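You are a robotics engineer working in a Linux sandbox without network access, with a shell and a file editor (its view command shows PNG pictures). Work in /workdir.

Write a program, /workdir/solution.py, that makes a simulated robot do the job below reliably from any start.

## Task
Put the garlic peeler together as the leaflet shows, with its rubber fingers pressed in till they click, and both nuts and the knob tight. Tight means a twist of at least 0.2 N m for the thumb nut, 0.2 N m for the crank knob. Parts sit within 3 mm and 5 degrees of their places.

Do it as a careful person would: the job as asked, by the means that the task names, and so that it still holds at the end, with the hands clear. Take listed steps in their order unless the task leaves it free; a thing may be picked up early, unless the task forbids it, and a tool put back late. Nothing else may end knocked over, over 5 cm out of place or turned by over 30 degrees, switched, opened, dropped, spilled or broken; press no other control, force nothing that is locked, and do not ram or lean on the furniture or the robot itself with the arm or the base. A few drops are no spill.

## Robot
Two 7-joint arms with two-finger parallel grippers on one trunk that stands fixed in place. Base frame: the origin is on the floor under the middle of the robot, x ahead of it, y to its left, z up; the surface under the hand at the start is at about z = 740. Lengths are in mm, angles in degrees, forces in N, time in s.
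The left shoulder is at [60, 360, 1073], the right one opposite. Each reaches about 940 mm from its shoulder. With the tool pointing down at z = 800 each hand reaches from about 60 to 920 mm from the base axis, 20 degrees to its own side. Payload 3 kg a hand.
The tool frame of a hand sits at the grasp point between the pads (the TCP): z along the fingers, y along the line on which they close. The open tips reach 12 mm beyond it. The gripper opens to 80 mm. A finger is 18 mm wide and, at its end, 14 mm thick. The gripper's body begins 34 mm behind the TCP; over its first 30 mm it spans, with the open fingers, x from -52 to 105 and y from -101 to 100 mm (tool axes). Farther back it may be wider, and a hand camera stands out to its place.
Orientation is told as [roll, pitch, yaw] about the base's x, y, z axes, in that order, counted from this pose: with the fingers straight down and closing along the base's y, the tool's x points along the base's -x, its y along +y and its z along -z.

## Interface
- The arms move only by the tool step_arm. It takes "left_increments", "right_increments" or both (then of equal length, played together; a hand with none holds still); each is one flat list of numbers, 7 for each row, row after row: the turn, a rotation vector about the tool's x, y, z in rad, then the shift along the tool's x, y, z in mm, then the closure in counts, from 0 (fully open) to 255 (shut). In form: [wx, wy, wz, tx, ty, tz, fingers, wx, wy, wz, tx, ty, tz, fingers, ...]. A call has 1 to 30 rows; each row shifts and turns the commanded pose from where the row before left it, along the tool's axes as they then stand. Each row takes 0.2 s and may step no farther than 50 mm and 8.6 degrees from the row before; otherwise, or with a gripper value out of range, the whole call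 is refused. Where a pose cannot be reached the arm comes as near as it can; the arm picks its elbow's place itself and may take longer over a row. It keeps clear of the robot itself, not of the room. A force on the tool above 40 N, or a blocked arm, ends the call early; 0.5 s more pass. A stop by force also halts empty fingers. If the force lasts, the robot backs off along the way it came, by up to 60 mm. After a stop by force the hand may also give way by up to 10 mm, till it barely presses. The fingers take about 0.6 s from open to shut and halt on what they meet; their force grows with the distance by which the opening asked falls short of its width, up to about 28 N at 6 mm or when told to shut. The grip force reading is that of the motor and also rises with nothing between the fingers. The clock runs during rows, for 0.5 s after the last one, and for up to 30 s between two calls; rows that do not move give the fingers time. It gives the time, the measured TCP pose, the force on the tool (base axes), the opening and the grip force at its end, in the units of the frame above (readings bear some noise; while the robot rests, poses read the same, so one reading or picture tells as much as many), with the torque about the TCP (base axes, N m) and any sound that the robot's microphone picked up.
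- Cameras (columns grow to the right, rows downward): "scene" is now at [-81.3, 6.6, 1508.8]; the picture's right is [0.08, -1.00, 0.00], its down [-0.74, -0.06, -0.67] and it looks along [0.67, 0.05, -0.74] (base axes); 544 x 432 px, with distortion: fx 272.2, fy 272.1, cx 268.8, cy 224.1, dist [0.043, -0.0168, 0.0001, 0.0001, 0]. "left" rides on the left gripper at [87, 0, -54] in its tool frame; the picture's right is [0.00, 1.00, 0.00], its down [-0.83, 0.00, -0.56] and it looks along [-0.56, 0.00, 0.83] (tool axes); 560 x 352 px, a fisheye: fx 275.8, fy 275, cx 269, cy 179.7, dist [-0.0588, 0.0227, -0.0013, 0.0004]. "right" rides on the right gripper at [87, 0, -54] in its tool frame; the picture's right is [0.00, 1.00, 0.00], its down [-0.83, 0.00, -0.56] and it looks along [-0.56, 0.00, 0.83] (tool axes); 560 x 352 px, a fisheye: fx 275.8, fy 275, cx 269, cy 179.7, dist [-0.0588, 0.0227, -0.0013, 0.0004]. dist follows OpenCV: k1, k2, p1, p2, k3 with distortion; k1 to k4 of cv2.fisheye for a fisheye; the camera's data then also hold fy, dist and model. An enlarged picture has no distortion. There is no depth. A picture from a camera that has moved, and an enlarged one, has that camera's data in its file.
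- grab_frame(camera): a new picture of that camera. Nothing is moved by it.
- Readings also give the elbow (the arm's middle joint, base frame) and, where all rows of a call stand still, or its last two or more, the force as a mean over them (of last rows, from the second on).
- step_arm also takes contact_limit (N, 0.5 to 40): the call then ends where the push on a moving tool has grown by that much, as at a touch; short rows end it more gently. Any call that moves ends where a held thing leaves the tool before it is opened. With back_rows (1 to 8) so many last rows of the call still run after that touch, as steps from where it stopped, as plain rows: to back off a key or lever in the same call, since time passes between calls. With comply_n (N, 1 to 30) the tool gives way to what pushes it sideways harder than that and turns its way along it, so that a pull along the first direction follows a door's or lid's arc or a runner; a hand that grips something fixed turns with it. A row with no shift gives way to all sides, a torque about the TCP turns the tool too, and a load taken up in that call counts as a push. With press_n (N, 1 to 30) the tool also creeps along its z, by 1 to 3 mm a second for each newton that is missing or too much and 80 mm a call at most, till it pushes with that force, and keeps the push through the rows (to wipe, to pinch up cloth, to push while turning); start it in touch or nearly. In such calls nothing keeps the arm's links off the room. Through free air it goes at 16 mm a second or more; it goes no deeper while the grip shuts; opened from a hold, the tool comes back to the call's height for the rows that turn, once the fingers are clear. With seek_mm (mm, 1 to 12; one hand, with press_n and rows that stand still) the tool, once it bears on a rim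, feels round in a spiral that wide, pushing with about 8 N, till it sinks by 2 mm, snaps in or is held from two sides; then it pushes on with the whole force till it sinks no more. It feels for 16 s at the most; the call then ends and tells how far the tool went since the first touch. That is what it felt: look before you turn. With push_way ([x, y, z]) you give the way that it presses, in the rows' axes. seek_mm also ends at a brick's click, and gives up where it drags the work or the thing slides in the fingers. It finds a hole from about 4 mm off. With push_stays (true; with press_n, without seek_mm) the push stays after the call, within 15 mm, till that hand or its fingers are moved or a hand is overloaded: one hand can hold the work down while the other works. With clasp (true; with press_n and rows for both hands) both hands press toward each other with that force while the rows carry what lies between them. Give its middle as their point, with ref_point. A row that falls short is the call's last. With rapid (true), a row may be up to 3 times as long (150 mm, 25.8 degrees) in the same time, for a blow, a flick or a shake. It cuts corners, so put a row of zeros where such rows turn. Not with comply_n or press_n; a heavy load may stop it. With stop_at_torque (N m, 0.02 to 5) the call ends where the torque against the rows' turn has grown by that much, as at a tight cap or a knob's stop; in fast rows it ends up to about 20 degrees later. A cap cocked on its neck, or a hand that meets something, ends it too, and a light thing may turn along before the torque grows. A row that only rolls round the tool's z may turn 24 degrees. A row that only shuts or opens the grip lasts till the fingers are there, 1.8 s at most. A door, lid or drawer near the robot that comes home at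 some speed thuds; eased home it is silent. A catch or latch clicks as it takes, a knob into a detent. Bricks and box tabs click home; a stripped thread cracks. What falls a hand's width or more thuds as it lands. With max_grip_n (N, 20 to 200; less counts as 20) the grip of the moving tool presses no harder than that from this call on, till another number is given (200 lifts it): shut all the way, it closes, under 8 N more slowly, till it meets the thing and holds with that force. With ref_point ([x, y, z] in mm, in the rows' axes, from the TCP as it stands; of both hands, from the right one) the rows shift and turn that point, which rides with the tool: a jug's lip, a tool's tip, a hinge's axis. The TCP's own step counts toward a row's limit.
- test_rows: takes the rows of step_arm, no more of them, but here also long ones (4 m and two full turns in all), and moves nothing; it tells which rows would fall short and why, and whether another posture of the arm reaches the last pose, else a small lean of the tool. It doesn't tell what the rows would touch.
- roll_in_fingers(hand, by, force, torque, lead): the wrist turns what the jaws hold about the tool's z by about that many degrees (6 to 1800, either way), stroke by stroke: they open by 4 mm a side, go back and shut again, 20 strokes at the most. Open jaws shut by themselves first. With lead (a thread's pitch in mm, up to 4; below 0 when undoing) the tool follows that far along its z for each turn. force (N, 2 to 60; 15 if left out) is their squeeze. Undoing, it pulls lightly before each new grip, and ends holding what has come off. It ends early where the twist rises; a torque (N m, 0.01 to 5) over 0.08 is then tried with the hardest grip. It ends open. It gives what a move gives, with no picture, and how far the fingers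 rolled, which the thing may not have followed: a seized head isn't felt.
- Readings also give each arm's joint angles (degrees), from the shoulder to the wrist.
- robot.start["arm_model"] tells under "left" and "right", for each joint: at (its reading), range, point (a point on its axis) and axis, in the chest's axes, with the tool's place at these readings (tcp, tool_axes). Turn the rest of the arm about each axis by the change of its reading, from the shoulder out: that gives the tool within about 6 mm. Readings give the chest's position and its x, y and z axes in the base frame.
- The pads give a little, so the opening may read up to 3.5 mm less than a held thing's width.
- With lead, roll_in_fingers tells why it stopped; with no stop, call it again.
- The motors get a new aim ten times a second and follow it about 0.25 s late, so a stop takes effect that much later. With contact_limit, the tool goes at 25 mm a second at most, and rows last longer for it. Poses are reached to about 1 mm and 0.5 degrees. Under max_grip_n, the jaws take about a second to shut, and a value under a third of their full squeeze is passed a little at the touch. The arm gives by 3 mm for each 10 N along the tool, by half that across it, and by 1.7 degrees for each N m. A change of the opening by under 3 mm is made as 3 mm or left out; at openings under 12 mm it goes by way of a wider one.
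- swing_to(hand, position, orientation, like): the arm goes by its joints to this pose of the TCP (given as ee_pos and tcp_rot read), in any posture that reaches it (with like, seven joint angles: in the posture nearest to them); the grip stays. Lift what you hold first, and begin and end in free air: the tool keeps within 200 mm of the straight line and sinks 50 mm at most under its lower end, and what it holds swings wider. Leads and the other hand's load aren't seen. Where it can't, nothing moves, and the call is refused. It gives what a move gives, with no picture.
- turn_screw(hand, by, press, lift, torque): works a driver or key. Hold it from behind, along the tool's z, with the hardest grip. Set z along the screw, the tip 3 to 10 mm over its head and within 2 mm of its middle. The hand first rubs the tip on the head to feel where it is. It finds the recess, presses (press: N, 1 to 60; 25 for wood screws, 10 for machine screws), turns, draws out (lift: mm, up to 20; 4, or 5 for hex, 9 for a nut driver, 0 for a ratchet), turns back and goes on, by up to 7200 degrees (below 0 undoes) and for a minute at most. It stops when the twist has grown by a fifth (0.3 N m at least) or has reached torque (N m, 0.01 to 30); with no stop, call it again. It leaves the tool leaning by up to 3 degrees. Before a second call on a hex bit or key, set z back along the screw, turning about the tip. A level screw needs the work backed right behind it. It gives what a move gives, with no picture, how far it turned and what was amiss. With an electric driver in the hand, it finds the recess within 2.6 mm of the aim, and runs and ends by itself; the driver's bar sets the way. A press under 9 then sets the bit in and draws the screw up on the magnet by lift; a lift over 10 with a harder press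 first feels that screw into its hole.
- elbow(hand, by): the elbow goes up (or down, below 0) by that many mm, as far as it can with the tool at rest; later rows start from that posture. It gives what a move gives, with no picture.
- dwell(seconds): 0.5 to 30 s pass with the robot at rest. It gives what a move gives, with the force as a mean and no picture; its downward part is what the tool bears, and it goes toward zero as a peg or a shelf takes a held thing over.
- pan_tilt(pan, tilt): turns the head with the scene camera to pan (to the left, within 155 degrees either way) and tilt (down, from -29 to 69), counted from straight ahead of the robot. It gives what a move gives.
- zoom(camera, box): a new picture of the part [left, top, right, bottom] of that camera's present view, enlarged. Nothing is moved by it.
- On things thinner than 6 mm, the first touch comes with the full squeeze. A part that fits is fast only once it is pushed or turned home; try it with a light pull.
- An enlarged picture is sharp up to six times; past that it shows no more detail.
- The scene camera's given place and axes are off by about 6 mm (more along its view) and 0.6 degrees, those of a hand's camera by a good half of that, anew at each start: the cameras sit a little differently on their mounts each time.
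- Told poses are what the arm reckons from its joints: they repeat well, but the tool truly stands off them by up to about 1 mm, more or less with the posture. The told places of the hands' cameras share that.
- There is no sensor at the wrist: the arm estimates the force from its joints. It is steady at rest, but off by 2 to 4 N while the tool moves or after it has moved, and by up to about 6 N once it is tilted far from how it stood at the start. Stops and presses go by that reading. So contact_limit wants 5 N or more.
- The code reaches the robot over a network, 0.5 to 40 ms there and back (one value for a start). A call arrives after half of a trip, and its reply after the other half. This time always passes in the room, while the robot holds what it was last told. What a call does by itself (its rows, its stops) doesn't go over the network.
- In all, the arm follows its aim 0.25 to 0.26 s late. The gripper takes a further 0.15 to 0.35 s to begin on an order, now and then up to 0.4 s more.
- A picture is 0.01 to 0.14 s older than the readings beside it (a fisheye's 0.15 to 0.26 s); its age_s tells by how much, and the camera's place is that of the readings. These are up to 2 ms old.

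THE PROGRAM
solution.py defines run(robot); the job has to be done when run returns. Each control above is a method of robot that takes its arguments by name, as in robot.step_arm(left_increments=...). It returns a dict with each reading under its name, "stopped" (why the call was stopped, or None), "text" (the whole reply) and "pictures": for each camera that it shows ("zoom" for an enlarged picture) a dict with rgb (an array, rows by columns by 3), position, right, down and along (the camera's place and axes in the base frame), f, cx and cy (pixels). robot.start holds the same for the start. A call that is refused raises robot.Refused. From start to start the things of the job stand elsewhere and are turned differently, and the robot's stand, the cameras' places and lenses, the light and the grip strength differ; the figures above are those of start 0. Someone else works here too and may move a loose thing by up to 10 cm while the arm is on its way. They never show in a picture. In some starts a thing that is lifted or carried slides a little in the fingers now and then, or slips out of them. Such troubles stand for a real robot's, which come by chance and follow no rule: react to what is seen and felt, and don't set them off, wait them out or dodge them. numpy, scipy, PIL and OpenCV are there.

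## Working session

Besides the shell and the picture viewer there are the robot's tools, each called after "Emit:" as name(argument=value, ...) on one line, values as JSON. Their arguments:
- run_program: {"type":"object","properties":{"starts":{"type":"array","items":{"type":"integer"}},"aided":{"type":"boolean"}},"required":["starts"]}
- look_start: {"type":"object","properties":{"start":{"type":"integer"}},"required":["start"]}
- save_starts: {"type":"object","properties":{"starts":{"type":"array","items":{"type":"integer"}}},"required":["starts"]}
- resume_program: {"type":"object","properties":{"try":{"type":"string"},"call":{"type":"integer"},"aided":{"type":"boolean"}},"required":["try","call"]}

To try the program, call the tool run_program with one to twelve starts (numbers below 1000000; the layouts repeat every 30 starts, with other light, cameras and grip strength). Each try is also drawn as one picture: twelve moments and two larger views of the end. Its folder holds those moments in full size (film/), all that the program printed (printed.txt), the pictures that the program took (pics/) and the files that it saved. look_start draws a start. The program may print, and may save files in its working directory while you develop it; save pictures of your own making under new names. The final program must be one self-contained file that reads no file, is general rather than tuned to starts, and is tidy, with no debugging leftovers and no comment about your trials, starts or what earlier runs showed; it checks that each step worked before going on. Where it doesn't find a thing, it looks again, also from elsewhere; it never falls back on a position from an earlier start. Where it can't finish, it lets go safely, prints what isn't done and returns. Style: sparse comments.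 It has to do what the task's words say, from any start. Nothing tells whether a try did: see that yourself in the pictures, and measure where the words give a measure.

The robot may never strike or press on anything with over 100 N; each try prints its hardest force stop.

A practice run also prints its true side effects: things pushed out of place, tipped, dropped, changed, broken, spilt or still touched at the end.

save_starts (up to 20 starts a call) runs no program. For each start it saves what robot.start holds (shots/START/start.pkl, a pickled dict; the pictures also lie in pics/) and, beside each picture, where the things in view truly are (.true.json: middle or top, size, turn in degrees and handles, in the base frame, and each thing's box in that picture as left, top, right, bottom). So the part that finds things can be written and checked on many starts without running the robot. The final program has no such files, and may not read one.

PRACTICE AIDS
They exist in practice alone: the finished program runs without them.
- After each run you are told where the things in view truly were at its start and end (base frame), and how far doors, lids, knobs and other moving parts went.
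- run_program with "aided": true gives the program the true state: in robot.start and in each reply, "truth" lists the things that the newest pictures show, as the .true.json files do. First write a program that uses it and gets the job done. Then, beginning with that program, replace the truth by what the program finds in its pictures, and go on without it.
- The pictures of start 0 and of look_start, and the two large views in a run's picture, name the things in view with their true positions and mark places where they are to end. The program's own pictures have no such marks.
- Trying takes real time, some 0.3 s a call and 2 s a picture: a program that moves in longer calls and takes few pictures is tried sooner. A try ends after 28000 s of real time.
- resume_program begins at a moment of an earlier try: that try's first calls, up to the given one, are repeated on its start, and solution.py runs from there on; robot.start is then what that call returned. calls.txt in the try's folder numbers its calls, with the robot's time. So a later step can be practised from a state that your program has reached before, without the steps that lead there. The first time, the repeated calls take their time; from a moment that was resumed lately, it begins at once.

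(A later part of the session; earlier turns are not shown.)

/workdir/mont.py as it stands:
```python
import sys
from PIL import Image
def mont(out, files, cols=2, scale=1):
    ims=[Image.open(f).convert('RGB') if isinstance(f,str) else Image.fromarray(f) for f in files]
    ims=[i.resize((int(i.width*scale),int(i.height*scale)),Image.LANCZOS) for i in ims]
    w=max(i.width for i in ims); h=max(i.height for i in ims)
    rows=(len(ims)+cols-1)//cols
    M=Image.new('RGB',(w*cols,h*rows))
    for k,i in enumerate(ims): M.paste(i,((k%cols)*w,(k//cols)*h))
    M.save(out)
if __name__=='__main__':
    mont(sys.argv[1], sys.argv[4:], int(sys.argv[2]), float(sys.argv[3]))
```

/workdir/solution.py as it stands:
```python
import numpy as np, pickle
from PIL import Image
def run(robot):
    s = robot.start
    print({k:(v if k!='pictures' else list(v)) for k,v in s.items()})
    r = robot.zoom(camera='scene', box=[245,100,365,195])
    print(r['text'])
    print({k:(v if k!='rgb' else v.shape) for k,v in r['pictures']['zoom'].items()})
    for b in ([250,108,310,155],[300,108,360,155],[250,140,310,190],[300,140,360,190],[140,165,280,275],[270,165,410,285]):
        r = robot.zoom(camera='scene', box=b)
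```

View /workdir/v/a.png

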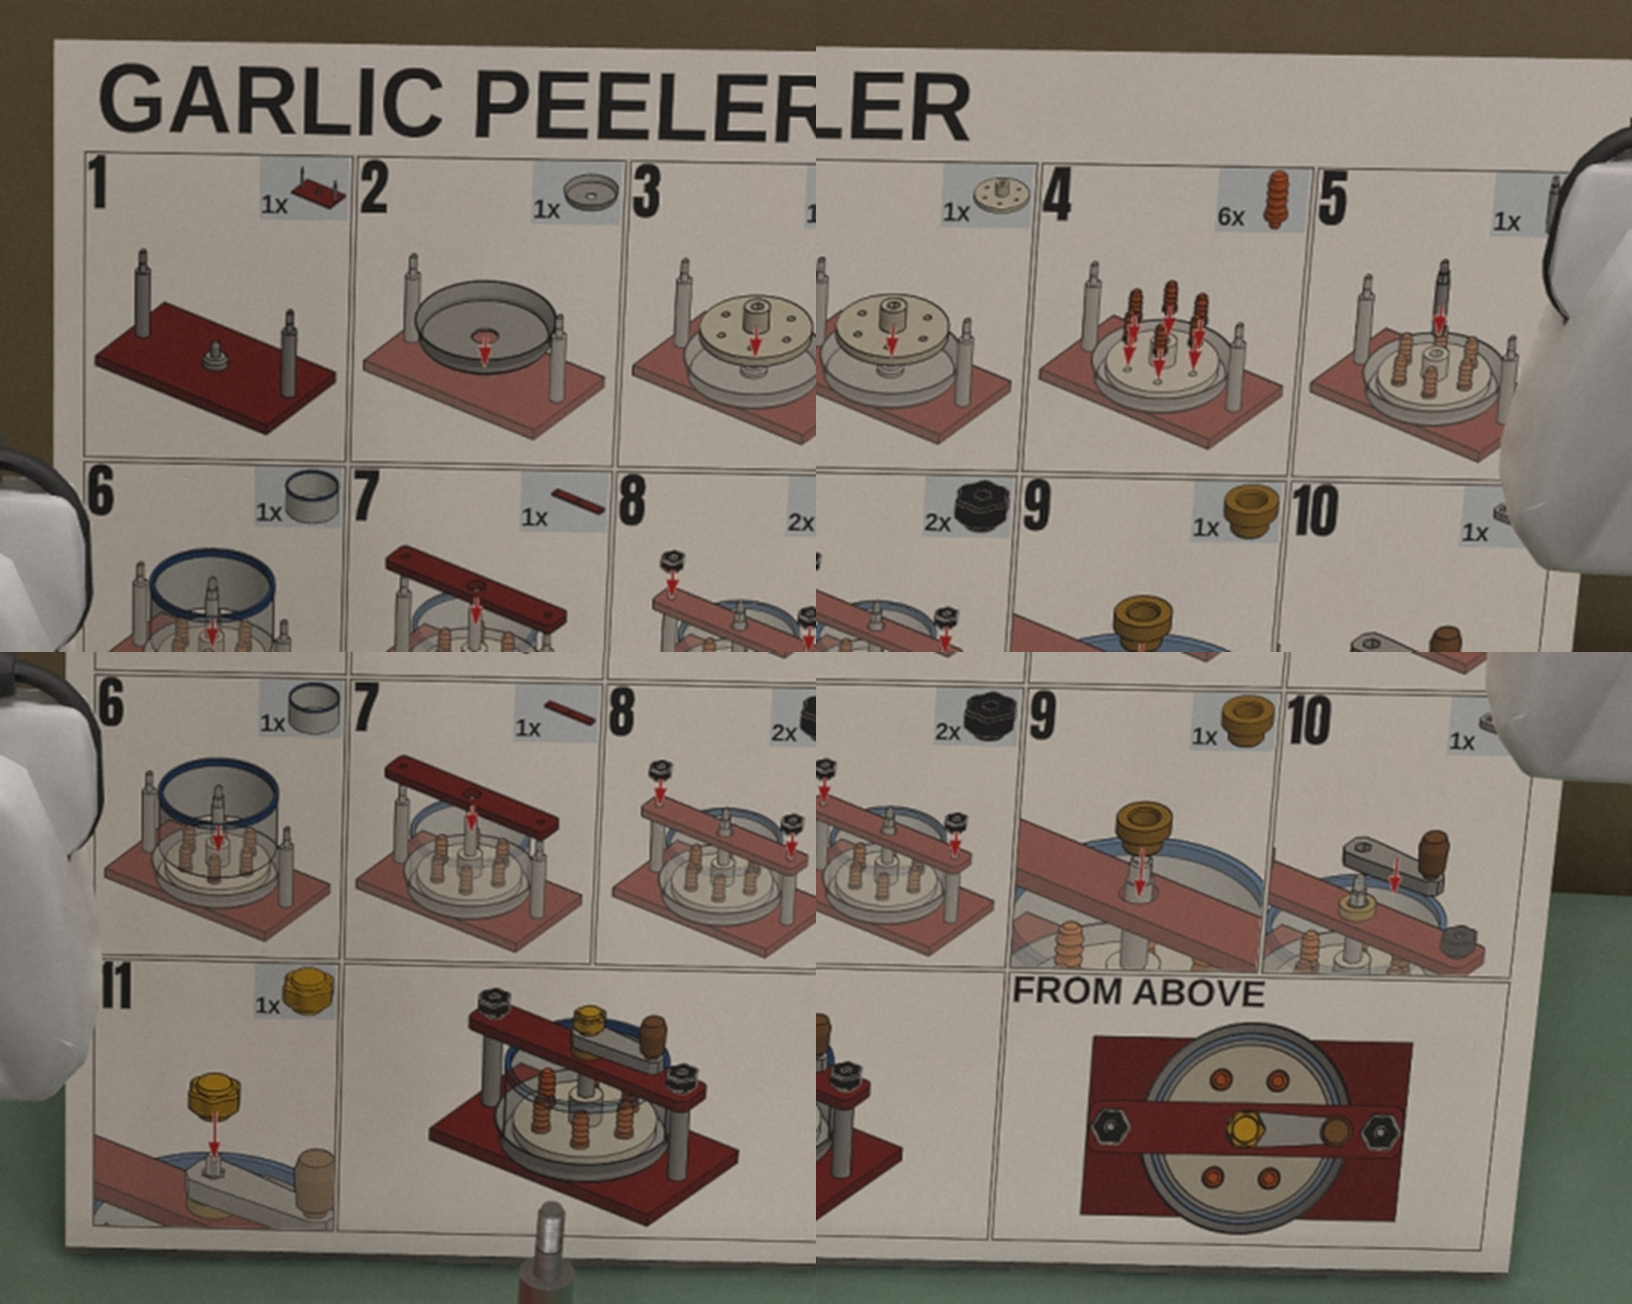

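View /workdir/v/b.png

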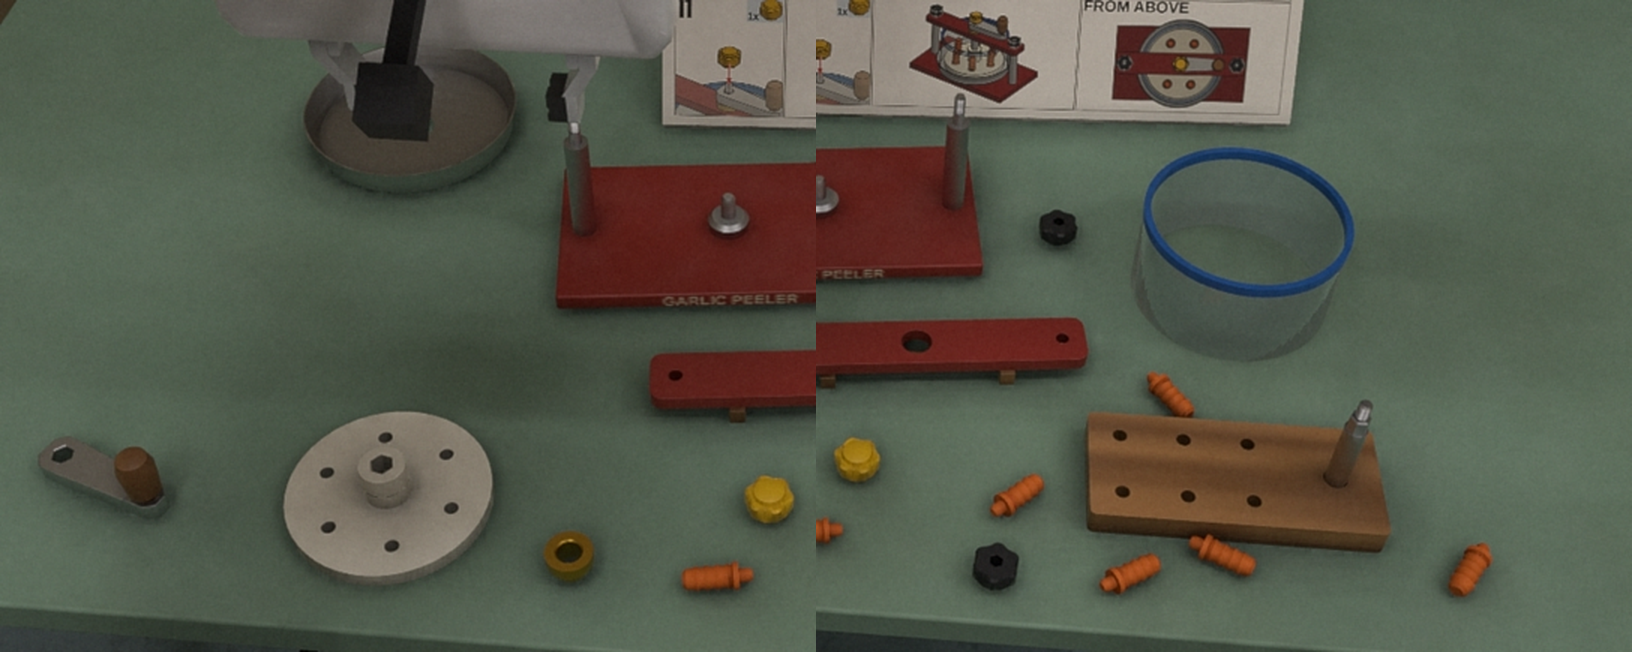

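View /workdir/runs/002_start0/film.png

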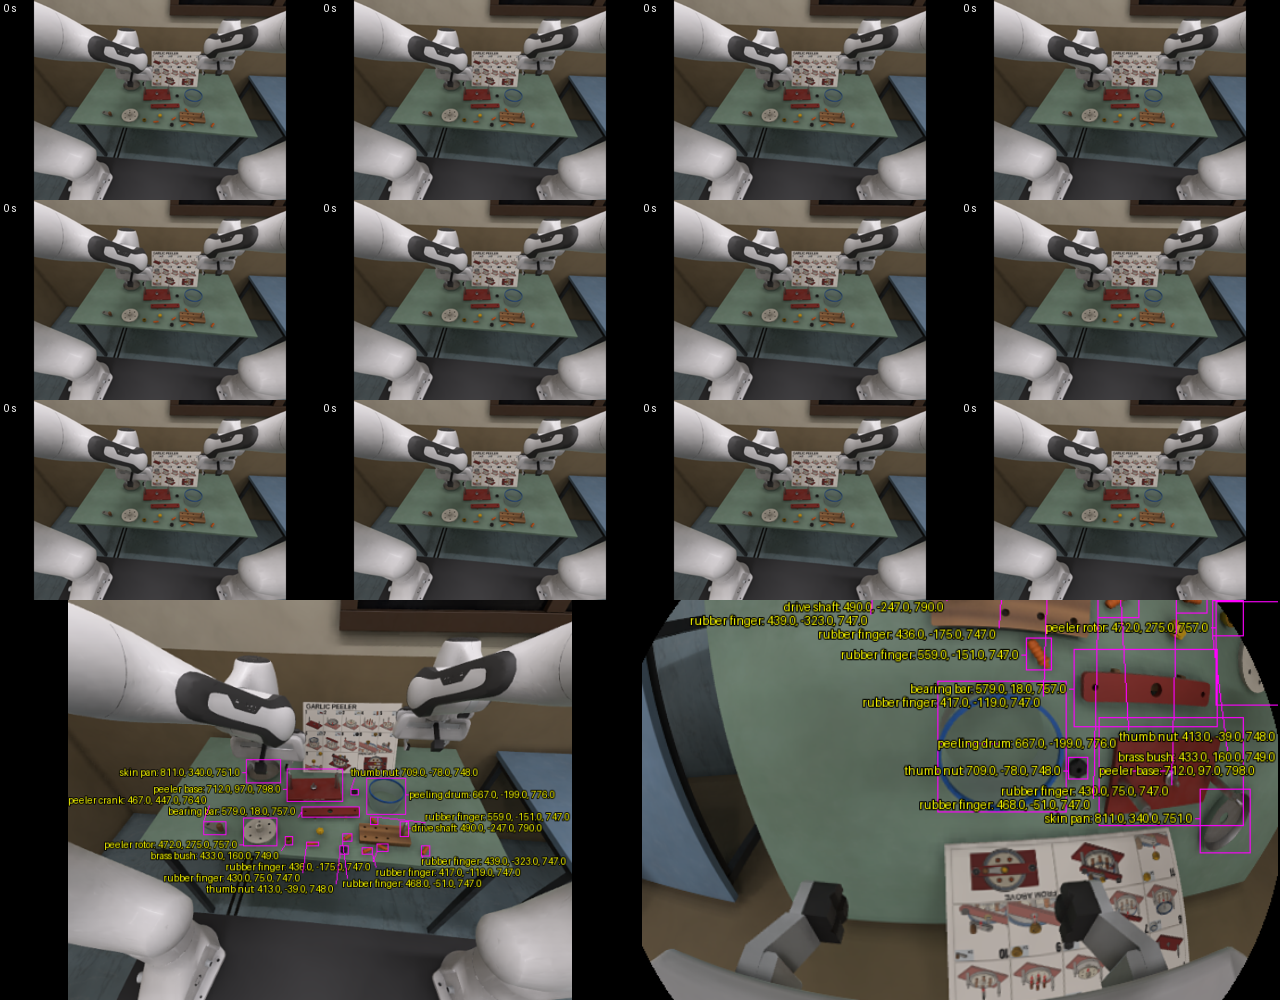

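```bash
cd /workdir; cat > /tmp/a.py <<'E'
import pickle, json, numpy as np, sys
sys.path.insert(0,'/workdir')
from mont import mont
ims=[]
for i in range(20):
    s=pickle.load(open(f'shots/{i}/start.pkl','rb'))
    ims.append(s['pictures']['scene']['rgb'][90:320,70:480])
    print(i, s['left_ee_pos'], s['left_tcp_rot'], s['right_ee_pos'], s['right_tcp_rot'], s['chest position'], s['head pan, tilt'], s['pictures']['scene']['position'], s['pictures']['scene']['f'], s['pictures']['left']['f'])
    d={}
    for c in ('scene','left','right'):
        for t in json.load(open(f'shots/{i}/pics/000_{c}.true.json'))['things']:
            d[(t['name'],tuple(t['centre']))]=t
    print('   ', '; '.join(f"{t['name'].split()[-1]} {[int(x) for x in t['centre']]} {int(t['yaw'])}/{t['tilt']}" for t in d.values()))
    if i<8: print('   ', {t['name'].split()[-1]:t['size'] for t in d.values()})
mont('v/a.png', ims[:10], 3, 1.4); mont('v/b.png', ims[10:], 3, 1.4)
E
python3 /tmp/a.py
```

```text
0 [494.1, 195.0, 1037.8] [0.1, 0.1, -0.1] [613.1, -255.6, 1050.5] [0.0, 0.0, 0.1] [-0.1, 0.1, 1073.0] [4.6, 47.8] [ -81.3    6.6 1508.8] 272.2 275.8
    base [712, 97, 798] -83/0; pan [811, 340, 751] -99/0; rotor [472, 275, 757] -104/0; shaft [490, -247, 790] -90/0; drum [667, -199, 776] -91/0; bar [579, 18, 757] -83/0; bush [433, 160, 749] 70/0; crank [467, 447, 764] -112/0; finger [439, -323, 747] 146/92; finger [436, -175, 747] -114/92; finger [417, -119, 747] -59/92; finger [430, 75, 747] 100/92; finger [468, -51, 747] -46/92; finger [559, -151, 747] -143/92; nut [413, -39, 748] 113/0; nut [709, -78, 748] 127/0
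    {'base': [230.0, 130.0, 116.0], 'pan': [154.0, 154.0, 22.0], 'rotor': [122.0, 122.0, 35.0], 'shaft': [14.0, 14.0, 88.0], 'drum': [137.0, 137.0, 73.0], 'bar': [227.0, 38.0, 10.0], 'bush': [28.0, 28.0, 18.0], 'crank': [90.0, 26.0, 48.0], 'finger': [15.0, 15.0, 40.0], 'nut': [28.0, 28.0, 16.0]}
1 [611.9, 301.6, 998.1] [0.0, 0.0, 0.0] [658.2, -176.3, 1079.7] [0.0, 0.0, 0.1] [0.1, 0.1, 1072.9] [12.8, 52.1] [ -87.4   17.3 1502.7] 251.6 275.8
    base [585, 100, 798] -90/0; pan [572, 371, 751] -105/0; rotor [385, 311, 757] -88/0; shaft [390, -197, 790] -90/0; drum [644, -172, 776] 7/0; bar [463, 100, 757] -90/0; bush [692, 49, 749] -173/0; crank [362, 507, 764] -155/0; finger [571, -57, 747] -96/92; finger [392, 184, 747] 77/92; finger [332, -245, 747] -179/92; finger [466, -155, 747] -166/92; finger [303, 15, 747] -120/92; finger [369, 57, 747] 128/92; nut [329, 125, 748] 174/0; nut [399, 112, 748] -124/0
    {'base': [230.0, 130.0, 116.0], 'pan': [154.0, 154.0, 22.0], 'rotor': [122.0, 122.0, 35.0], 'shaft': [14.0, 14.0, 88.0], 'drum': [137.0, 137.0, 73.0], 'bar': [227.0, 38.0, 10.0], 'bush': [28.0, 28.0, 18.0], 'crank': [90.0, 26.0, 48.0], 'finger': [15.0, 15.0, 40.0], 'nut': [28.0, 28.0, 16.0]}
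2 [594.1, 322.3, 1003.0] [0.0, 0.1, 0.0] [566.2, -247.1, 1049.4] [0.0, 0.0, 0.0] [0.1, -0.1, 1073.0] [-0.2, 49.8] [-8.300e+01 -3.000e-01  1.506e+03] 281.5 275.8
    base [698, 56, 798] 96/0; pan [689, 339, 751] 68/0; rotor [495, 260, 757] -90/0; shaft [484, -220, 790] -92/0; drum [673, -175, 776] -90/0; bar [562, 65, 757] -92/0; bush [465, 12, 749] -16/0; crank [483, 433, 764] 157/0; finger [402, -267, 747] -14/92; finger [463, 76, 747] 136/92; finger [579, -226, 747] 78/92; finger [452, -300, 747] -144/92; finger [397, 110, 747] -161/92; finger [684, -283, 747] -69/92; nut [412, -204, 748] -80/0; nut [408, 158, 748] -38/0
    {'base': [230.0, 130.0, 116.0], 'pan': [154.0, 154.0, 22.0], 'rotor': [122.0, 122.0, 35.0], 'shaft': [14.0, 14.0, 88.0], 'drum': [137.0, 137.0, 73.0], 'bar': [227.0, 38.0, 10.0], 'bush': [28.0, 28.0, 18.0], 'crank': [90.0, 26.0, 48.0], 'finger': [15.0, 15.0, 40.0], 'nut': [28.0, 28.0, 16.0]}
3 [575.4, 344.2, 1035.4] [0.0, 0.0, 0.1] [645.4, -154.4, 999.2] [0.0, 0.0, 0.0] [-0.1, -0.1, 1073.1] [9.0, 51.3] [ -85.6   12.4 1503.8] 255.7 275.8
    base [604, 160, 798] -108/0; pan [570, 385, 751] -90/0; rotor [404, 390, 757] -81/0; shaft [390, -147, 790] -90/0; drum [613, -144, 776] -143/0; bar [446, 160, 757] -84/0; bush [301, 320, 749] 124/0; crank [654, 526, 764] 7/0; finger [476, -69, 747] -59/92; finger [323, -86, 747] -61/92; finger [673, 0, 747] -92/92; finger [366, 200, 747] -44/92; finger [477, -138, 747] -30/92; finger [306, 39, 747] 105/92; nut [302, 219, 748] 142/0; nut [371, 259, 748] 110/0
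    {'base': [230.0, 130.0, 116.0], 'pan': [154.0, 154.0, 22.0], 'rotor': [122.0, 122.0, 35.0], 'shaft': [14.0, 14.0, 88.0], 'drum': [137.0, 137.0, 73.0], 'bar': [227.0, 38.0, 10.0], 'bush': [28.0, 28.0, 18.0], 'crank': [90.0, 26.0, 48.0], 'finger': [15.0, 15.0, 40.0], 'nut': [28.0, 28.0, 16.0]}
4 [630.8, 210.6, 1025.3] [0.0, 0.0, 0.1] [485.2, -306.3, 1069.4] [0.0, 0.0, -0.1] [-0.1, 0.2, 1073.1] [3.9, 48.2] [ -81.7    5.5 1508.2] 243.3 275.8
    base [699, 49, 798] -91/0; pan [688, 321, 751] -170/0; rotor [484, 280, 757] 92/0; shaft [490, -247, 790] -90/0; drum [663, -177, 776] -8/0; bar [578, 52, 757] -89/0; bush [435, 145, 749] 74/0; crank [633, 532, 764] 96/0; finger [549, -180, 747] -108/92; finger [397, -161, 747] -25/92; finger [406, -84, 747] -37/92; finger [511, 5, 747] -81/92; finger [637, -286, 747] 155/92; finger [432, 9, 747] 32/92; nut [487, 64, 748] -167/0; nut [497, -51, 748] 49/0
    {'base': [230.0, 130.0, 116.0], 'pan': [154.0, 154.0, 22.0], 'rotor': [122.0, 122.0, 35.0], 'shaft': [14.0, 14.0, 88.0], 'drum': [137.0, 137.0, 73.0], 'bar': [227.0, 38.0, 10.0], 'bush': [28.0, 28.0, 18.0], 'crank': [90.0, 26.0, 48.0], 'finger': [15.0, 15.0, 40.0], 'nut': [28.0, 28.0, 16.0]}
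5 [620.8, 205.7, 1046.6] [0.0, 0.0, 0.1] [538.5, -322.2, 1044.9] [-0.1, 0.0, 0.1] [-0.2, -0.1, 1073.0] [8.6, 48.0] [ -82.2   12.4 1508.5] 250.2 275.8
    base [701, 109, 798] -96/0; pan [683, 394, 751] 131/0; rotor [489, 340, 757] -97/0; shaft [490, -197, 790] -90/0; drum [770, -119, 776] -6/0; bar [548, 114, 757] -91/0; bush [490, 102, 749] -79/0; crank [467, 493, 764] 63/0; finger [556, -231, 747] 17/92; finger [608, -41, 747] 104/92; finger [414, -120, 747] 24/92; finger [387, 79, 747] 99/92; finger [473, -284, 747] 93/92; finger [454, 59, 747] 173/92; nut [652, -223, 748] 0/0; nut [427, -3, 748] -161/0
    {'base': [230.0, 130.0, 116.0], 'pan': [154.0, 154.0, 22.0], 'rotor': [122.0, 122.0, 35.0], 'shaft': [14.0, 14.0, 88.0], 'drum': [137.0, 137.0, 73.0], 'bar': [227.0, 38.0, 10.0], 'bush': [28.0, 28.0, 18.0], 'crank': [90.0, 26.0, 48.0], 'finger': [15.0, 15.0, 40.0], 'nut': [28.0, 28.0, 16.0]}
6 [562.8, 207.9, 1072.4] [-0.1, 0.1, 0.1] [533.9, -290.5, 991.6] [0.0, 0.0, 0.0] [-0.2, -0.2, 1073.1] [5.7, 47.6] [ -81.3    8.2 1509.1] 220.9 275.8
    base [693, 66, 798] -104/0; pan [723, 332, 751] -97/0; rotor [505, 267, 757] 169/0; shaft [490, -247, 790] -90/0; drum [712, -164, 776] -72/0; bar [563, 50, 757] -90/0; bush [478, -52, 749] -159/0; crank [608, 501, 764] -139/0; finger [541, -272, 747] -132/92; finger [412, -188, 747] 139/92; finger [596, -321, 747] 89/92; finger [648, -292, 747] 96/92; finger [423, -39, 747] -105/92; finger [558, -174, 747] 74/92; nut [497, 2, 748] 60/0; nut [500, 105, 748] -175/0
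    {'base': [230.0, 130.0, 116.0], 'pan': [154.0, 154.0, 22.0], 'rotor': [122.0, 122.0, 35.0], 'shaft': [14.0, 14.0, 88.0], 'drum': [137.0, 137.0, 73.0], 'bar': [227.0, 38.0, 10.0], 'bush': [28.0, 28.0, 18.0], 'crank': [90.0, 26.0, 48.0], 'finger': [15.0, 15.0, 40.0], 'nut': [28.0, 28.0, 16.0]}
7 [483.1, 46.6, 1017.1] [0.0, 0.0, 0.1] [458.5, -341.4, 1041.5] [0.0, 0.0, 0.0] [-0.1, 0.1, 1073.2] [2.8, 49.8] [ -83.1    4.  1505.9] 255.6 275.8
    base [660, -21, 798] -86/0; pan [621, 234, 751] -105/0; rotor [442, 226, 757] 9/0; shaft [490, -320, 790] -76/0; drum [620, -235, 776] -90/0; bar [520, -12, 757] -75/0; bush [432, -123, 749] 117/0; crank [426, 378, 764] -177/0; finger [636, -333, 747] -173/92; finger [364, -228, 747] -21/92; finger [359, 50, 747] 116/92; finger [350, -141, 747] 26/92; finger [512, -201, 747] -69/92; finger [513, -364, 747] -19/92; nut [430, 68, 748] -132/0; nut [409, -61, 748] -8/0
    {'base': [230.0, 130.0, 116.0], 'pan': [154.0, 154.0, 22.0], 'rotor': [122.0, 122.0, 35.0], 'shaft': [14.0, 14.0, 88.0], 'drum': [137.0, 137.0, 73.0], 'bar': [227.0, 38.0, 10.0], 'bush': [28.0, 28.0, 18.0], 'crank': [90.0, 26.0, 48.0], 'finger': [15.0, 15.0, 40.0], 'nut': [28.0, 28.0, 16.0]}
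8 [481.5, 184.4, 1032.2] [0.0, -0.1, 0.0] [506.3, -183.1, 993.6] [0.0, 0.0, 0.1] [0.1, 0.2, 1073.1] [13.0, 49.6] [ -84.9   18.2 1506.2] 256.4 275.8
    base [711, 95, 798] -92/0; pan [714, 388, 751] 154/0; rotor [474, 347, 757] 12/0; shaft [500, -189, 790] -88/0; drum [682, -166, 776] -88/0; bar [576, 94, 757] -92/0; bush [418, 210, 749] 46/0; crank [465, 471, 764] -175/0; finger [616, 253, 747] -167/92; finger [500, 18, 747] 145/92; finger [443, -121, 747] -112/92; finger [556, -150, 747] -40/92; finger [389, -78, 747] 134/92; finger [416, -29, 747] -105/92; nut [485, 166, 748] 169/0; nut [429, 34, 748] 126/0
9 [543.4, 283.8, 1043.5] [0.0, 0.1, 0.1] [568.7, -128.0, 1040.2] [0.0, 0.0, 0.1] [-0.1, 0.1, 1072.8] [10.5, 51.9] [ -86.5   14.3 1503. ] 224.7 275.8
    base [593, 144, 798] -99/0; pan [598, 462, 751] 88/0; rotor [369, 378, 757] -130/0; shaft [390, -147, 790] -90/0; drum [598, -93, 776] -95/0; bar [455, 138, 757] -92/0; bush [595, 337, 749] -101/0; crank [396, 513, 764] -151/0; finger [339, -208, 747] -80/92; finger [300, -58, 747] -142/92; finger [375, 55, 747] 102/92; finger [477, -46, 747] 110/92; finger [433, -195, 747] -126/92; finger [313, -149, 747] 71/92; nut [506, 340, 748] 98/0; nut [319, 66, 748] -122/0
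10 [478.5, 273.9, 1074.1] [0.0, -0.1, 0.1] [543.5, -107.2, 1060.4] [0.0, 0.0, 0.0] [0.0, -0.0, 1073.0] [9.9, 50.7] [ -85.1   13.7 1504.6] 247.9 275.8
    base [633, 147, 798] -95/0; pan [665, 377, 751] 11/0; rotor [425, 400, 757] 109/0; shaft [440, -147, 790] -90/0; drum [694, -195, 776] 50/0; bar [508, 143, 757] -94/0; bush [432, 194, 749] -127/0; crank [505, 551, 764] -124/0; finger [393, -185, 747] -83/92; finger [497, -88, 747] 38/92; finger [380, 26, 747] 107/92; finger [503, -234, 747] 155/92; finger [419, -242, 747] 17/92; finger [342, -10, 747] 173/92; nut [444, 258, 748] -152/0; nut [540, 416, 748] -133/0
11 [591.4, 163.1, 993.1] [0.0, 0.0, 0.1] [600.5, -269.3, 1031.9] [0.1, 0.2, -0.1] [-0.1, -0.0, 1073.0] [8.6, 52.6] [ -86.8   11.7 1502. ] 285.1 275.8
    base [630, 108, 798] -96/0; pan [614, 402, 751] -146/0; rotor [379, 345, 757] 71/0; shaft [390, -197, 790] -90/0; drum [605, -224, 776] 82/0; bar [487, 68, 757] -88/0; bush [303, 134, 749] 101/0; crank [441, 474, 764] -2/0; finger [329, -128, 747] 102/92; finger [414, -242, 747] -145/92; finger [538, -55, 747] -104/92; finger [295, -212, 747] 70/92; finger [424, -283, 747] -144/92; finger [320, -42, 747] 157/92; nut [364, 225, 748] -156/0; nut [498, 224, 748] 4/0
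12 [483.3, 36.0, 1040.2] [0.0, 0.0, 0.0] [415.1, -311.0, 984.7] [0.0, 0.0, 0.0] [-0.1, -0.1, 1072.8] [3.2, 52.5] [ -85.9    4.3 1502.2] 231.1 275.8
    base [607, 40, 798] -76/0; pan [723, 309, 751] 76/0; rotor [355, 173, 757] -179/0; shaft [390, -297, 790] -90/0; drum [601, -353, 776] -21/0; bar [471, 8, 757] -92/0; bush [533, -177, 749] -35/0; crank [409, 389, 764] -80/0; finger [322, 65, 747] 13/92; finger [486, -334, 747] -180/92; finger [303, -95, 747] 166/92; finger [454, -382, 747] 65/92; finger [441, -308, 747] 78/92; finger [352, -356, 747] 35/92; nut [462, 246, 748] -37/0; nut [589, -144, 748] 124/0
13 [556.9, 185.8, 999.3] [0.0, 0.0, 0.0] [578.3, -262.4, 1002.9] [0.0, 0.0, 0.2] [0.0, 0.1, 1072.8] [6.2, 54.6] [ -88.6    8.2 1499.3] 279.4 275.8
    base [577, 38, 798] -93/0; pan [548, 337, 751] -84/0; rotor [342, 298, 757] -82/0; shaft [382, -241, 790] -86/0; drum [552, -179, 776] 91/0; bar [389, 57, 757] -92/0; bush [320, 89, 749] 11/0; crank [412, 469, 764] 19/0; finger [276, 24, 747] 120/92; finger [275, -94, 747] 153/92; finger [266, -279, 747] 167/92; finger [241, -29, 747] 107/92; finger [371, -321, 747] -46/92; finger [282, -59, 747] 167/92; nut [591, 220, 748] 100/0; nut [294, 158, 748] -175/0
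14 [610.4, 168.3, 1063.1] [0.0, 0.0, 0.0] [424.2, -304.6, 1038.3] [0.0, 0.0, 0.0] [0.1, -0.1, 1072.9] [0.4, 48.9] [-8.2200e+01  5.0000e-01  1.5072e+03] 243.5 275.8
    base [684, -71, 798] -85/0; pan [750, 175, 751] 60/0; rotor [526, 172, 757] -87/0; shaft [526, -384, 790] -88/0; drum [671, -287, 776] -97/0; bar [556, -51, 757] -94/0; bush [423, 269, 749] -50/0; crank [583, 370, 764] -66/0; finger [419, -323, 747] 148/92; finger [467, -161, 747] 3/92; finger [642, -401, 747] -93/92; finger [490, -1, 747] 69/92; finger [505, -151, 747] 89/92; finger [394, -215, 747] -40/92; nut [427, -273, 748] -84/0; nut [414, -135, 748] -178/0
15 [642.5, 262.1, 994.8] [0.0, 0.0, 0.1] [606.3, -249.7, 989.0] [0.0, 0.0, 0.1] [-0.2, -0.1, 1073.1] [12.2, 49.2] [ -84.3   17.2 1506.8] 229.9 275.8
    base [707, 45, 798] -79/0; pan [721, 377, 751] -123/0; rotor [507, 308, 757] 97/0; shaft [496, -187, 790] -89/0; drum [650, -238, 776] 87/0; bar [579, 89, 757] -93/0; bush [504, 202, 749] -34/0; crank [544, 531, 764] 50/0; finger [621, -129, 747] 57/92; finger [473, 126, 747] -4/92; finger [403, -245, 747] 1/92; finger [450, 3, 747] 18/92; finger [401, -54, 747] -98/92; finger [501, -269, 747] 103/92; nut [664, 212, 748] -5/0; nut [580, -70, 748] -50/0
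16 [569.6, 344.7, 989.4] [0.0, 0.0, 0.0] [610.9, -159.9, 1028.2] [0.0, 0.0, 0.1] [-0.1, 0.0, 1073.1] [18.9, 53.7] [ -91.3   24.9 1500.5] 225.8 275.8
    base [574, 154, 798] -93/0; pan [636, 426, 751] 10/0; rotor [448, 406, 757] -80/0; shaft [405, -137, 790] -87/0; drum [548, -161, 776] -94/0; bar [463, 150, 757] -90/0; bush [401, 294, 749] 80/0; crank [360, 578, 764] 14/0; finger [315, -111, 747] -102/92; finger [537, 4, 747] 79/92; finger [310, 105, 747] -138/92; finger [669, -98, 747] -121/92; finger [611, -9, 747] 82/92; finger [321, -43, 747] 36/92; nut [387, 239, 748] -16/0; nut [403, 96, 748] -39/0
17 [452.2, 287.6, 1010.0] [0.0, -0.1, 0.0] [604.1, -121.0, 1075.1] [0.0, 0.1, 0.0] [-0.2, 0.1, 1072.9] [10.5, 50.7] [ -85.3   14.6 1504.7] 229.6 275.8
    base [620, 162, 798] -88/0; pan [655, 450, 751] 100/0; rotor [475, 367, 757] -178/0; shaft [440, -147, 790] -90/0; drum [650, -159, 776] -86/0; bar [513, 150, 757] -90/0; bush [366, 71, 749] 16/0; crank [441, 493, 764] 122/0; finger [348, 161, 747] 167/92; finger [468, 231, 747] -62/92; finger [520, -65, 747] -25/92; finger [496, -111, 747] 66/92; finger [471, 71, 747] -144/92; finger [722, 35, 747] 61/92; nut [397, 266, 748] -86/0; nut [369, -102, 748] 92/0
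18 [564.3, 107.5, 1065.6] [0.0, 0.0, 0.0] [467.7, -298.6, 993.2] [0.0, -0.1, 0.0] [0.1, 0.1, 1072.9] [-9.4, 49.2] [ -83.5  -13.3 1506.9] 232.9 275.8
    base [660, -100, 798] -104/0; pan [680, 150, 751] 95/0; rotor [444, 137, 757] 177/0; shaft [440, -397, 790] -90/0; drum [670, -372, 776] 68/0; bar [501, -65, 757] -100/0; bush [456, 329, 749] 12/0; crank [649, 313, 764] 85/0; finger [533, -253, 747] 84/92; finger [558, -392, 747] -147/92; finger [372, -169, 747] -179/92; finger [509, -288, 747] 65/92; finger [409, -188, 747] 30/92; finger [398, -479, 747] -78/92; nut [348, -272, 748] 9/0; nut [408, -30, 748] -137/0
19 [464.8, 275.2, 1085.1] [0.0, 0.0, 0.0] [560.9, -143.0, 1069.6] [0.0, 0.0, 0.0] [0.0, -0.1, 1072.9] [10.1, 49.8] [ -84.2   14.2 1506. ] 242.9 275.8
    base [590, 111, 798] -93/0; pan [594, 354, 751] 96/0; rotor [384, 274, 757] -108/0; shaft [378, -238, 790] -90/0; drum [606, -209, 776] -156/0; bar [450, 50, 757] -88/0; bush [341, 444, 749] 140/0; crank [444, 389, 764] -176/0; finger [464, -147, 747] -172/92; finger [386, 11, 747] 68/92; finger [298, -182, 747] 36/92; finger [329, -5, 747] -42/92; finger [326, -259, 747] -74/92; finger [396, -329, 747] 65/92; nut [327, -50, 748] -150/0; nut [369, 142, 748] -70/0
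```

View /workdir/v/a.png

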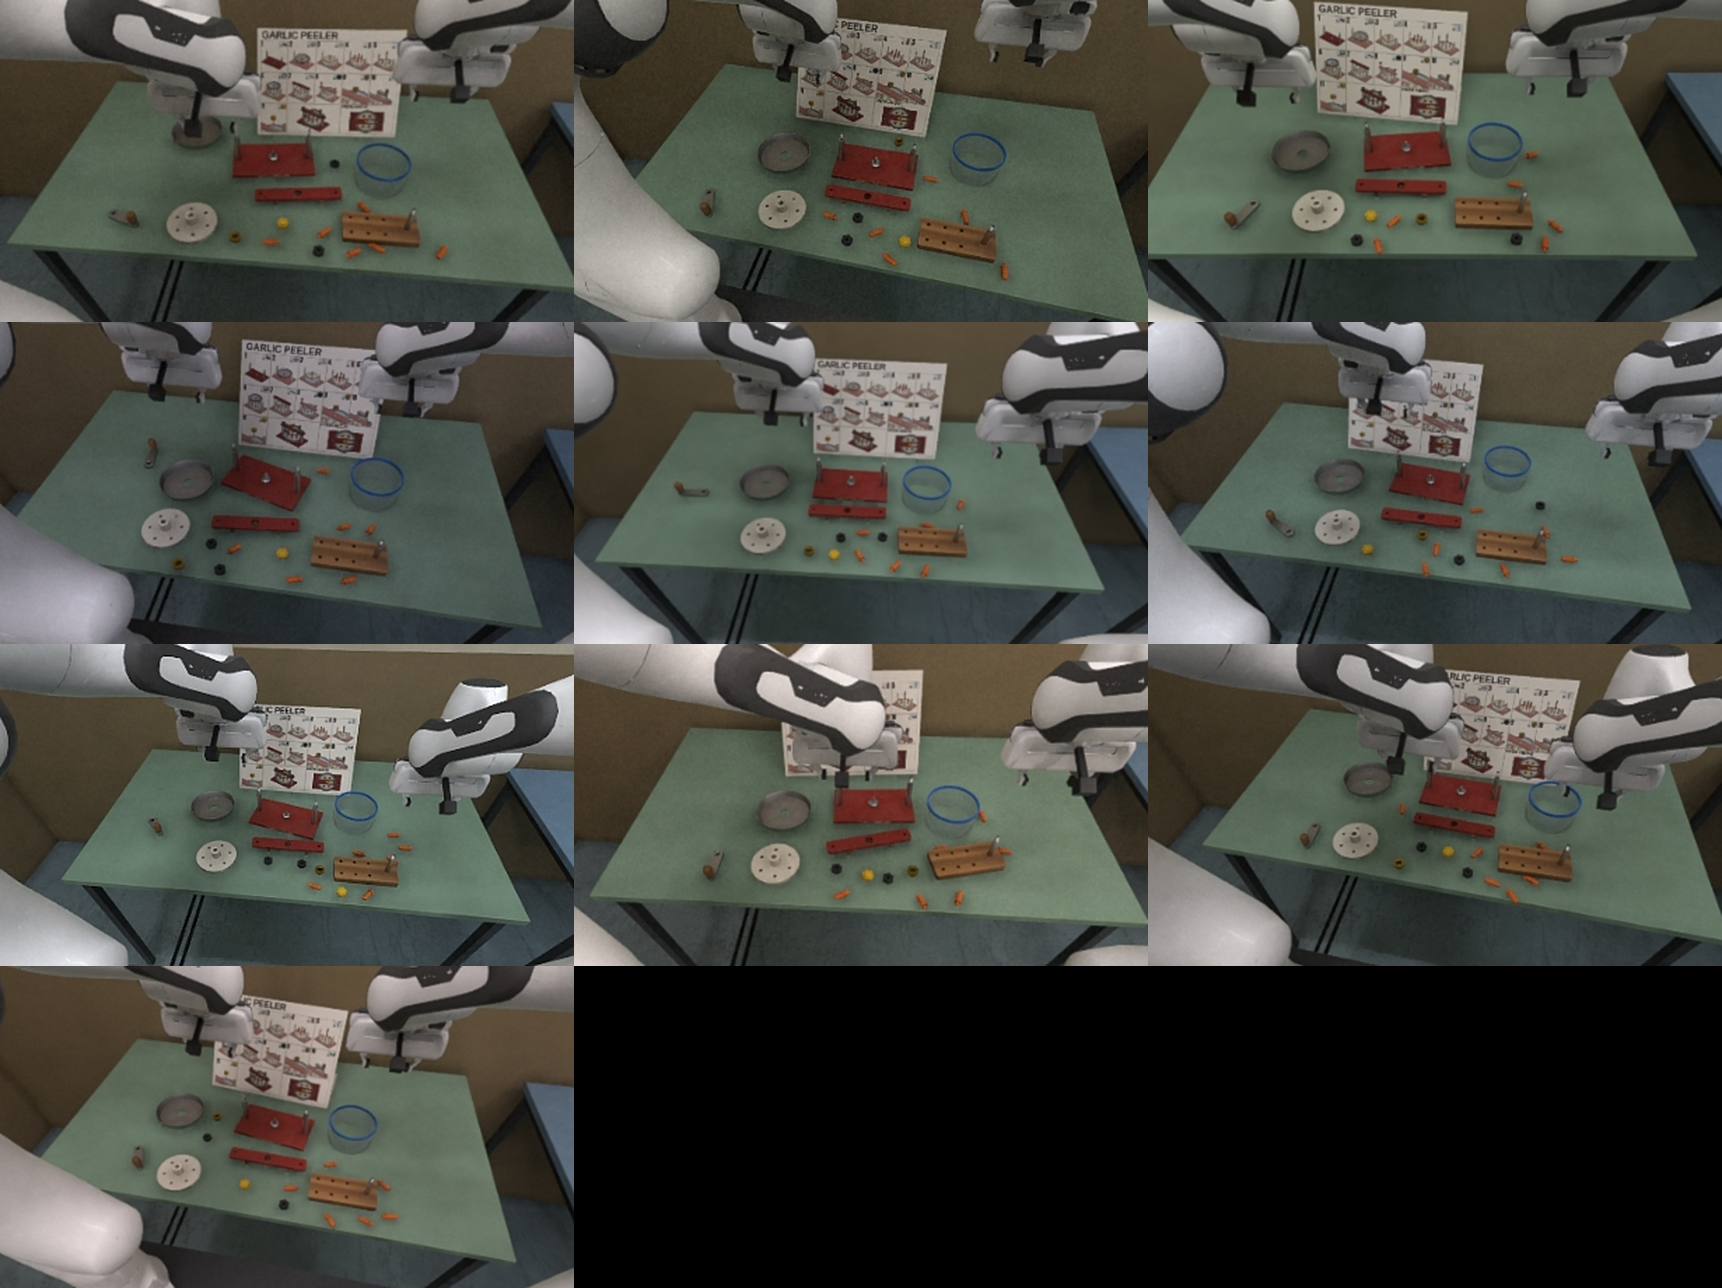

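View /workdir/v/b.png

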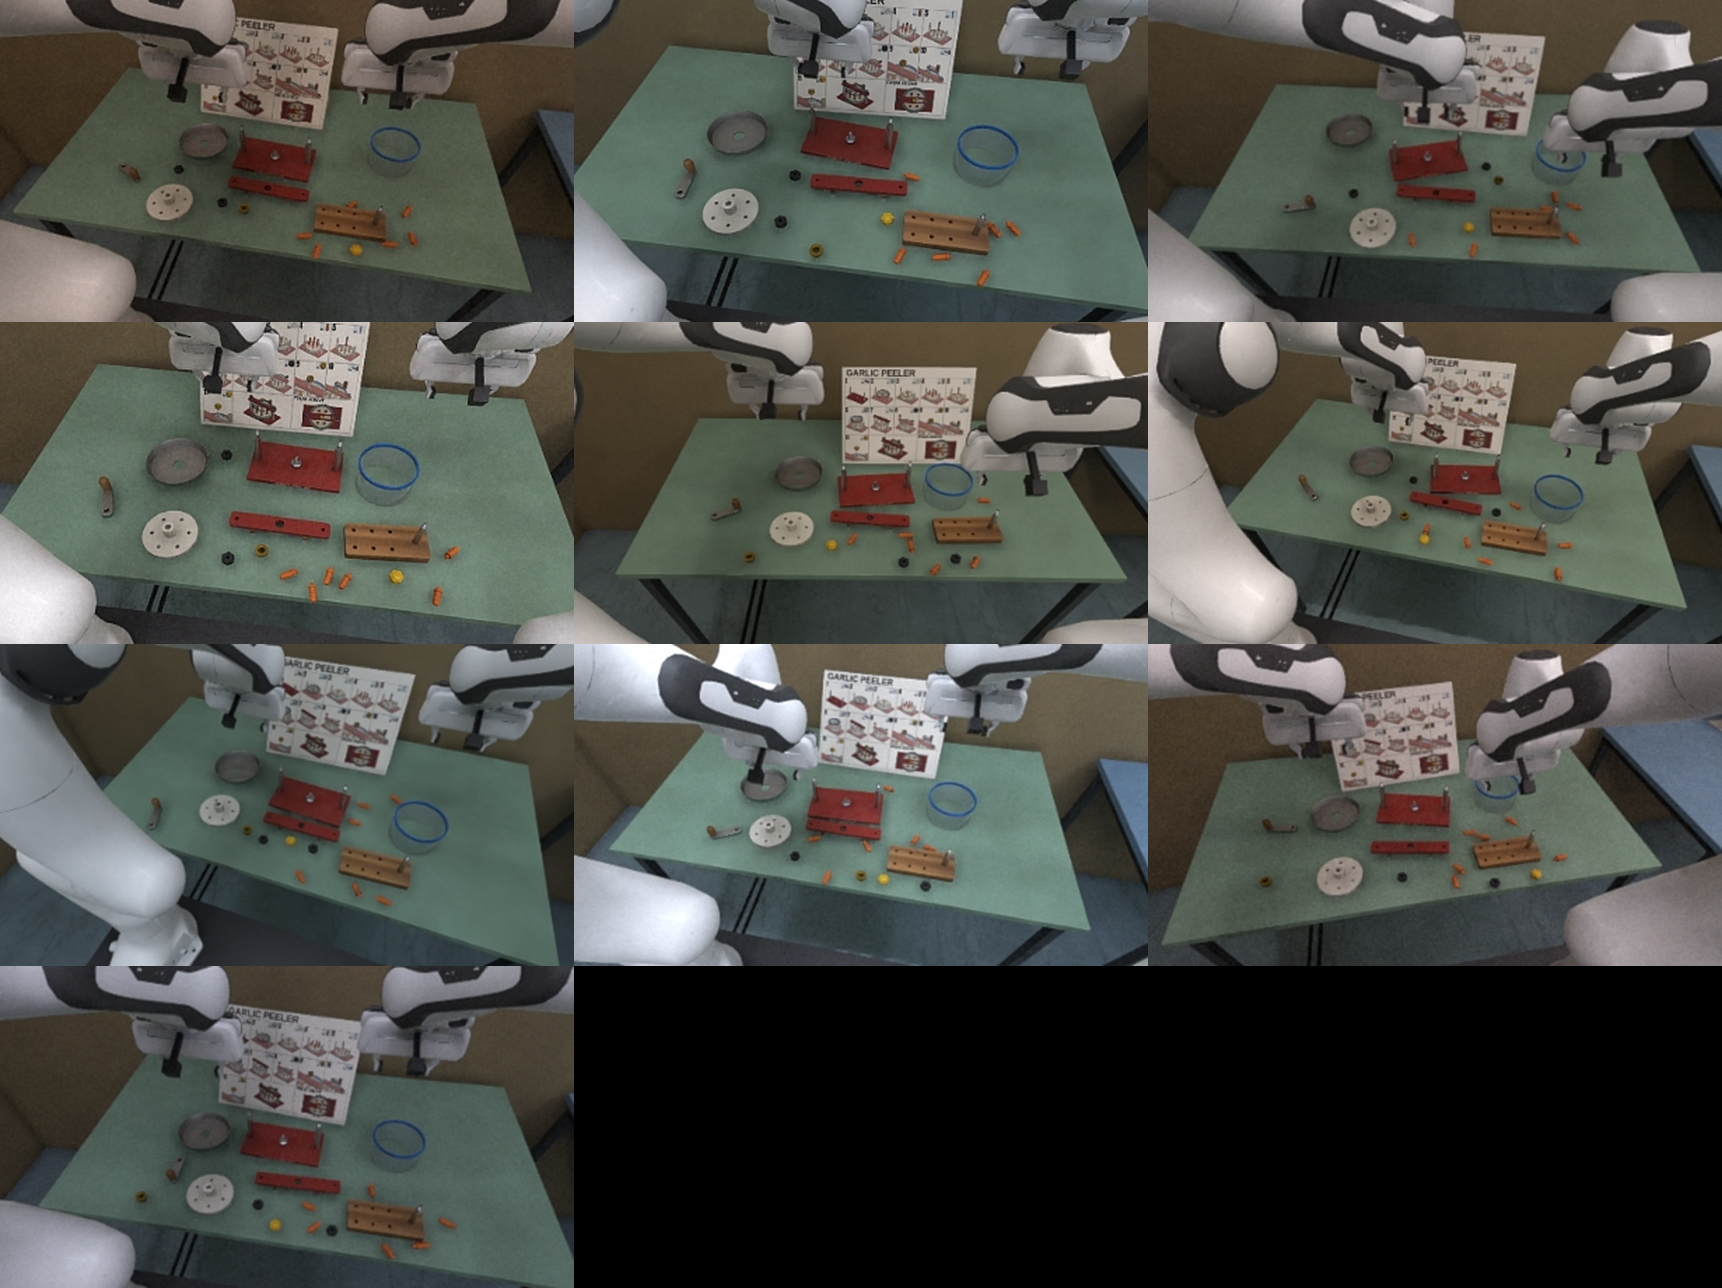

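```bash
cd /workdir; mkdir -p dev; cat > dev/xlib.py <<'E'
import numpy as np, pickle, time, cv2
from scipy.spatial.transform import Rotation as Rot
D0=np.diag([-1.,1,-1])
def rz(a): return Rot.from_euler('z',a,degrees=True).as_matrix()
def ry(a): return Rot.from_euler('y',a,degrees=True).as_matrix()
def rx(a): return Rot.from_euler('x',a,degrees=True).as_matrix()
def R_of(rpy): return Rot.from_euler('xyz',rpy,degrees=True).as_matrix()@D0
def ori(yaw,tilt=0): return rz(yaw)@ry(tilt)@D0
class X:
    def __init__(s,robot):
        s.r=robot; s.last=robot.start; s.g={h:int(np.clip(255*(1-robot.start[h+'_grip_width']/80),0,255)) for h in('left','right')}; s.pics=[]
    def pose(s,h): return np.array(s.last[h+'_ee_pos'],float),R_of(s.last[h+'_tcp_rot'])
    def rows(s,h,p,R,step=40,g=None):
        p0,R0=s.pose(h); p=np.array(p,float)
        rv=Rot.from_matrix(R0.T@R).as_rotvec()
        n=int(max(1,np.ceil(np.linalg.norm(p-p0)/step),np.ceil(np.linalg.norm(rv)/0.14)))
        out=[];Rk=R0
        for k in range(n):
            out+=list(rv/n)+list(Rk.T@(p-p0)/n)+[s.g[h] if g is None else g]
            Rk=Rk@Rot.from_rotvec(rv/n).as_matrix()
        return [float(v) for v in out]
    def step(s,h,rows,**k):
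        t=time.time()
        s.last=s.r.step_arm(**{h+'_increments':rows},**k); s.dt=time.time()-t
        return s.last
    def go(s,h,p,R,step=40,g=None,**k):
        if g is not None: s.g[h]=g
        r=s.rows(h,p,R,step)
        for i in range(0,len(r),210): s.step(h,r[i:i+210],**k)
        p1,R1=s.pose(h)
        print(h,'go',np.round(p,1),'err',np.round(p1-p,1),np.round(np.degrees(Rot.from_matrix(R1@R.T).as_rotvec()),1),'F',s.last[h+'_force'],s.last['stopped'],'dt %.1f'%s.dt,'t',s.last['t'])
        return s.last
    def snap(s,h,box=None,tag=''):
        t=time.time()
        r=s.r.grab_frame(camera=h) if box is None else s.r.zoom(camera=h,box=[float(b) for b in box])
        p=dict(r['pictures'][h if box is None else 'zoom']); p['tag']=tag;p['cam']=h
        if h!='scene': p['pose']=s.pose(h)
        p['truth']=r.get('truth')
        s.pics.append(p); return p
    def save(s,n='pics.pkl'): pickle.dump(s.pics,open(n,'wb'))
E
cat > dev/mk.sh <<'E'
#!/bin/bash
cat /workdir/dev/xlib.py "$1" > /workdir/solution.py
E
chmod +x dev/mk.sh
cat > dev/e1.py <<'E'
def run(robot):
    x=X(robot)
    r=x.go('left',[500,275,900],ori(0)); print(r['text']); print(list(r), list(r['pictures']))
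    r=x.step('left',[0,0,0,0,0,0,0]); print(r['left_ee_pos'],r['left_tcp_rot'],x.dt)
    r=x.step('left',[0,0,0,0,0,0,0]); print(r['left_ee_pos'],r['left_tcp_rot'],x.dt)
    t=time.time(); r=robot.grab_frame(camera='left'); print(time.time()-t, r['text'], list(r))
    t=time.time(); r=robot.zoom(camera='left',box=[140,20,420,300]); print(time.time()-t, r['text'], list(r), {k:(v if k!='rgb' else v.shape) for k,v in r['pictures']['zoom'].items()})
    for box in ([0,0,560,352],[200,100,340,240],[0,200,140,352],[250,150,290,190]):
        t=time.time(); r=robot.zoom(camera='left',box=box); print(time.time()-t, box, r['text'], {k:(v if k!='rgb' else v.shape) for k,v in r['pictures']['zoom'].items()})
    for k in range(4):
        r=x.step('left',[0,0,0,0,0.3,0,0]); print(r['left_ee_pos'],r['left_tcp_rot'],x.dt)
    x.go('left',[500,200,900],ori(0))
    x.snap('scene',[150,120,300,270])
    x.go('left',[500,200,900],ori(90))
    x.snap('scene',[150,120,300,270])
    x.go('right',[520,-120,900],ori(90))
    x.snap('right'); x.snap('scene')
    x.go('right',[520,-60,900],ori(90,-45))
    x.snap('right'); x.snap('scene',[200,120,400,270])
    x.go('left',[500,200,900],ori(0))
    x.snap('right'); 
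    x.save()
E
dev/mk.sh dev/e1.py
```

```text
(no output)
```

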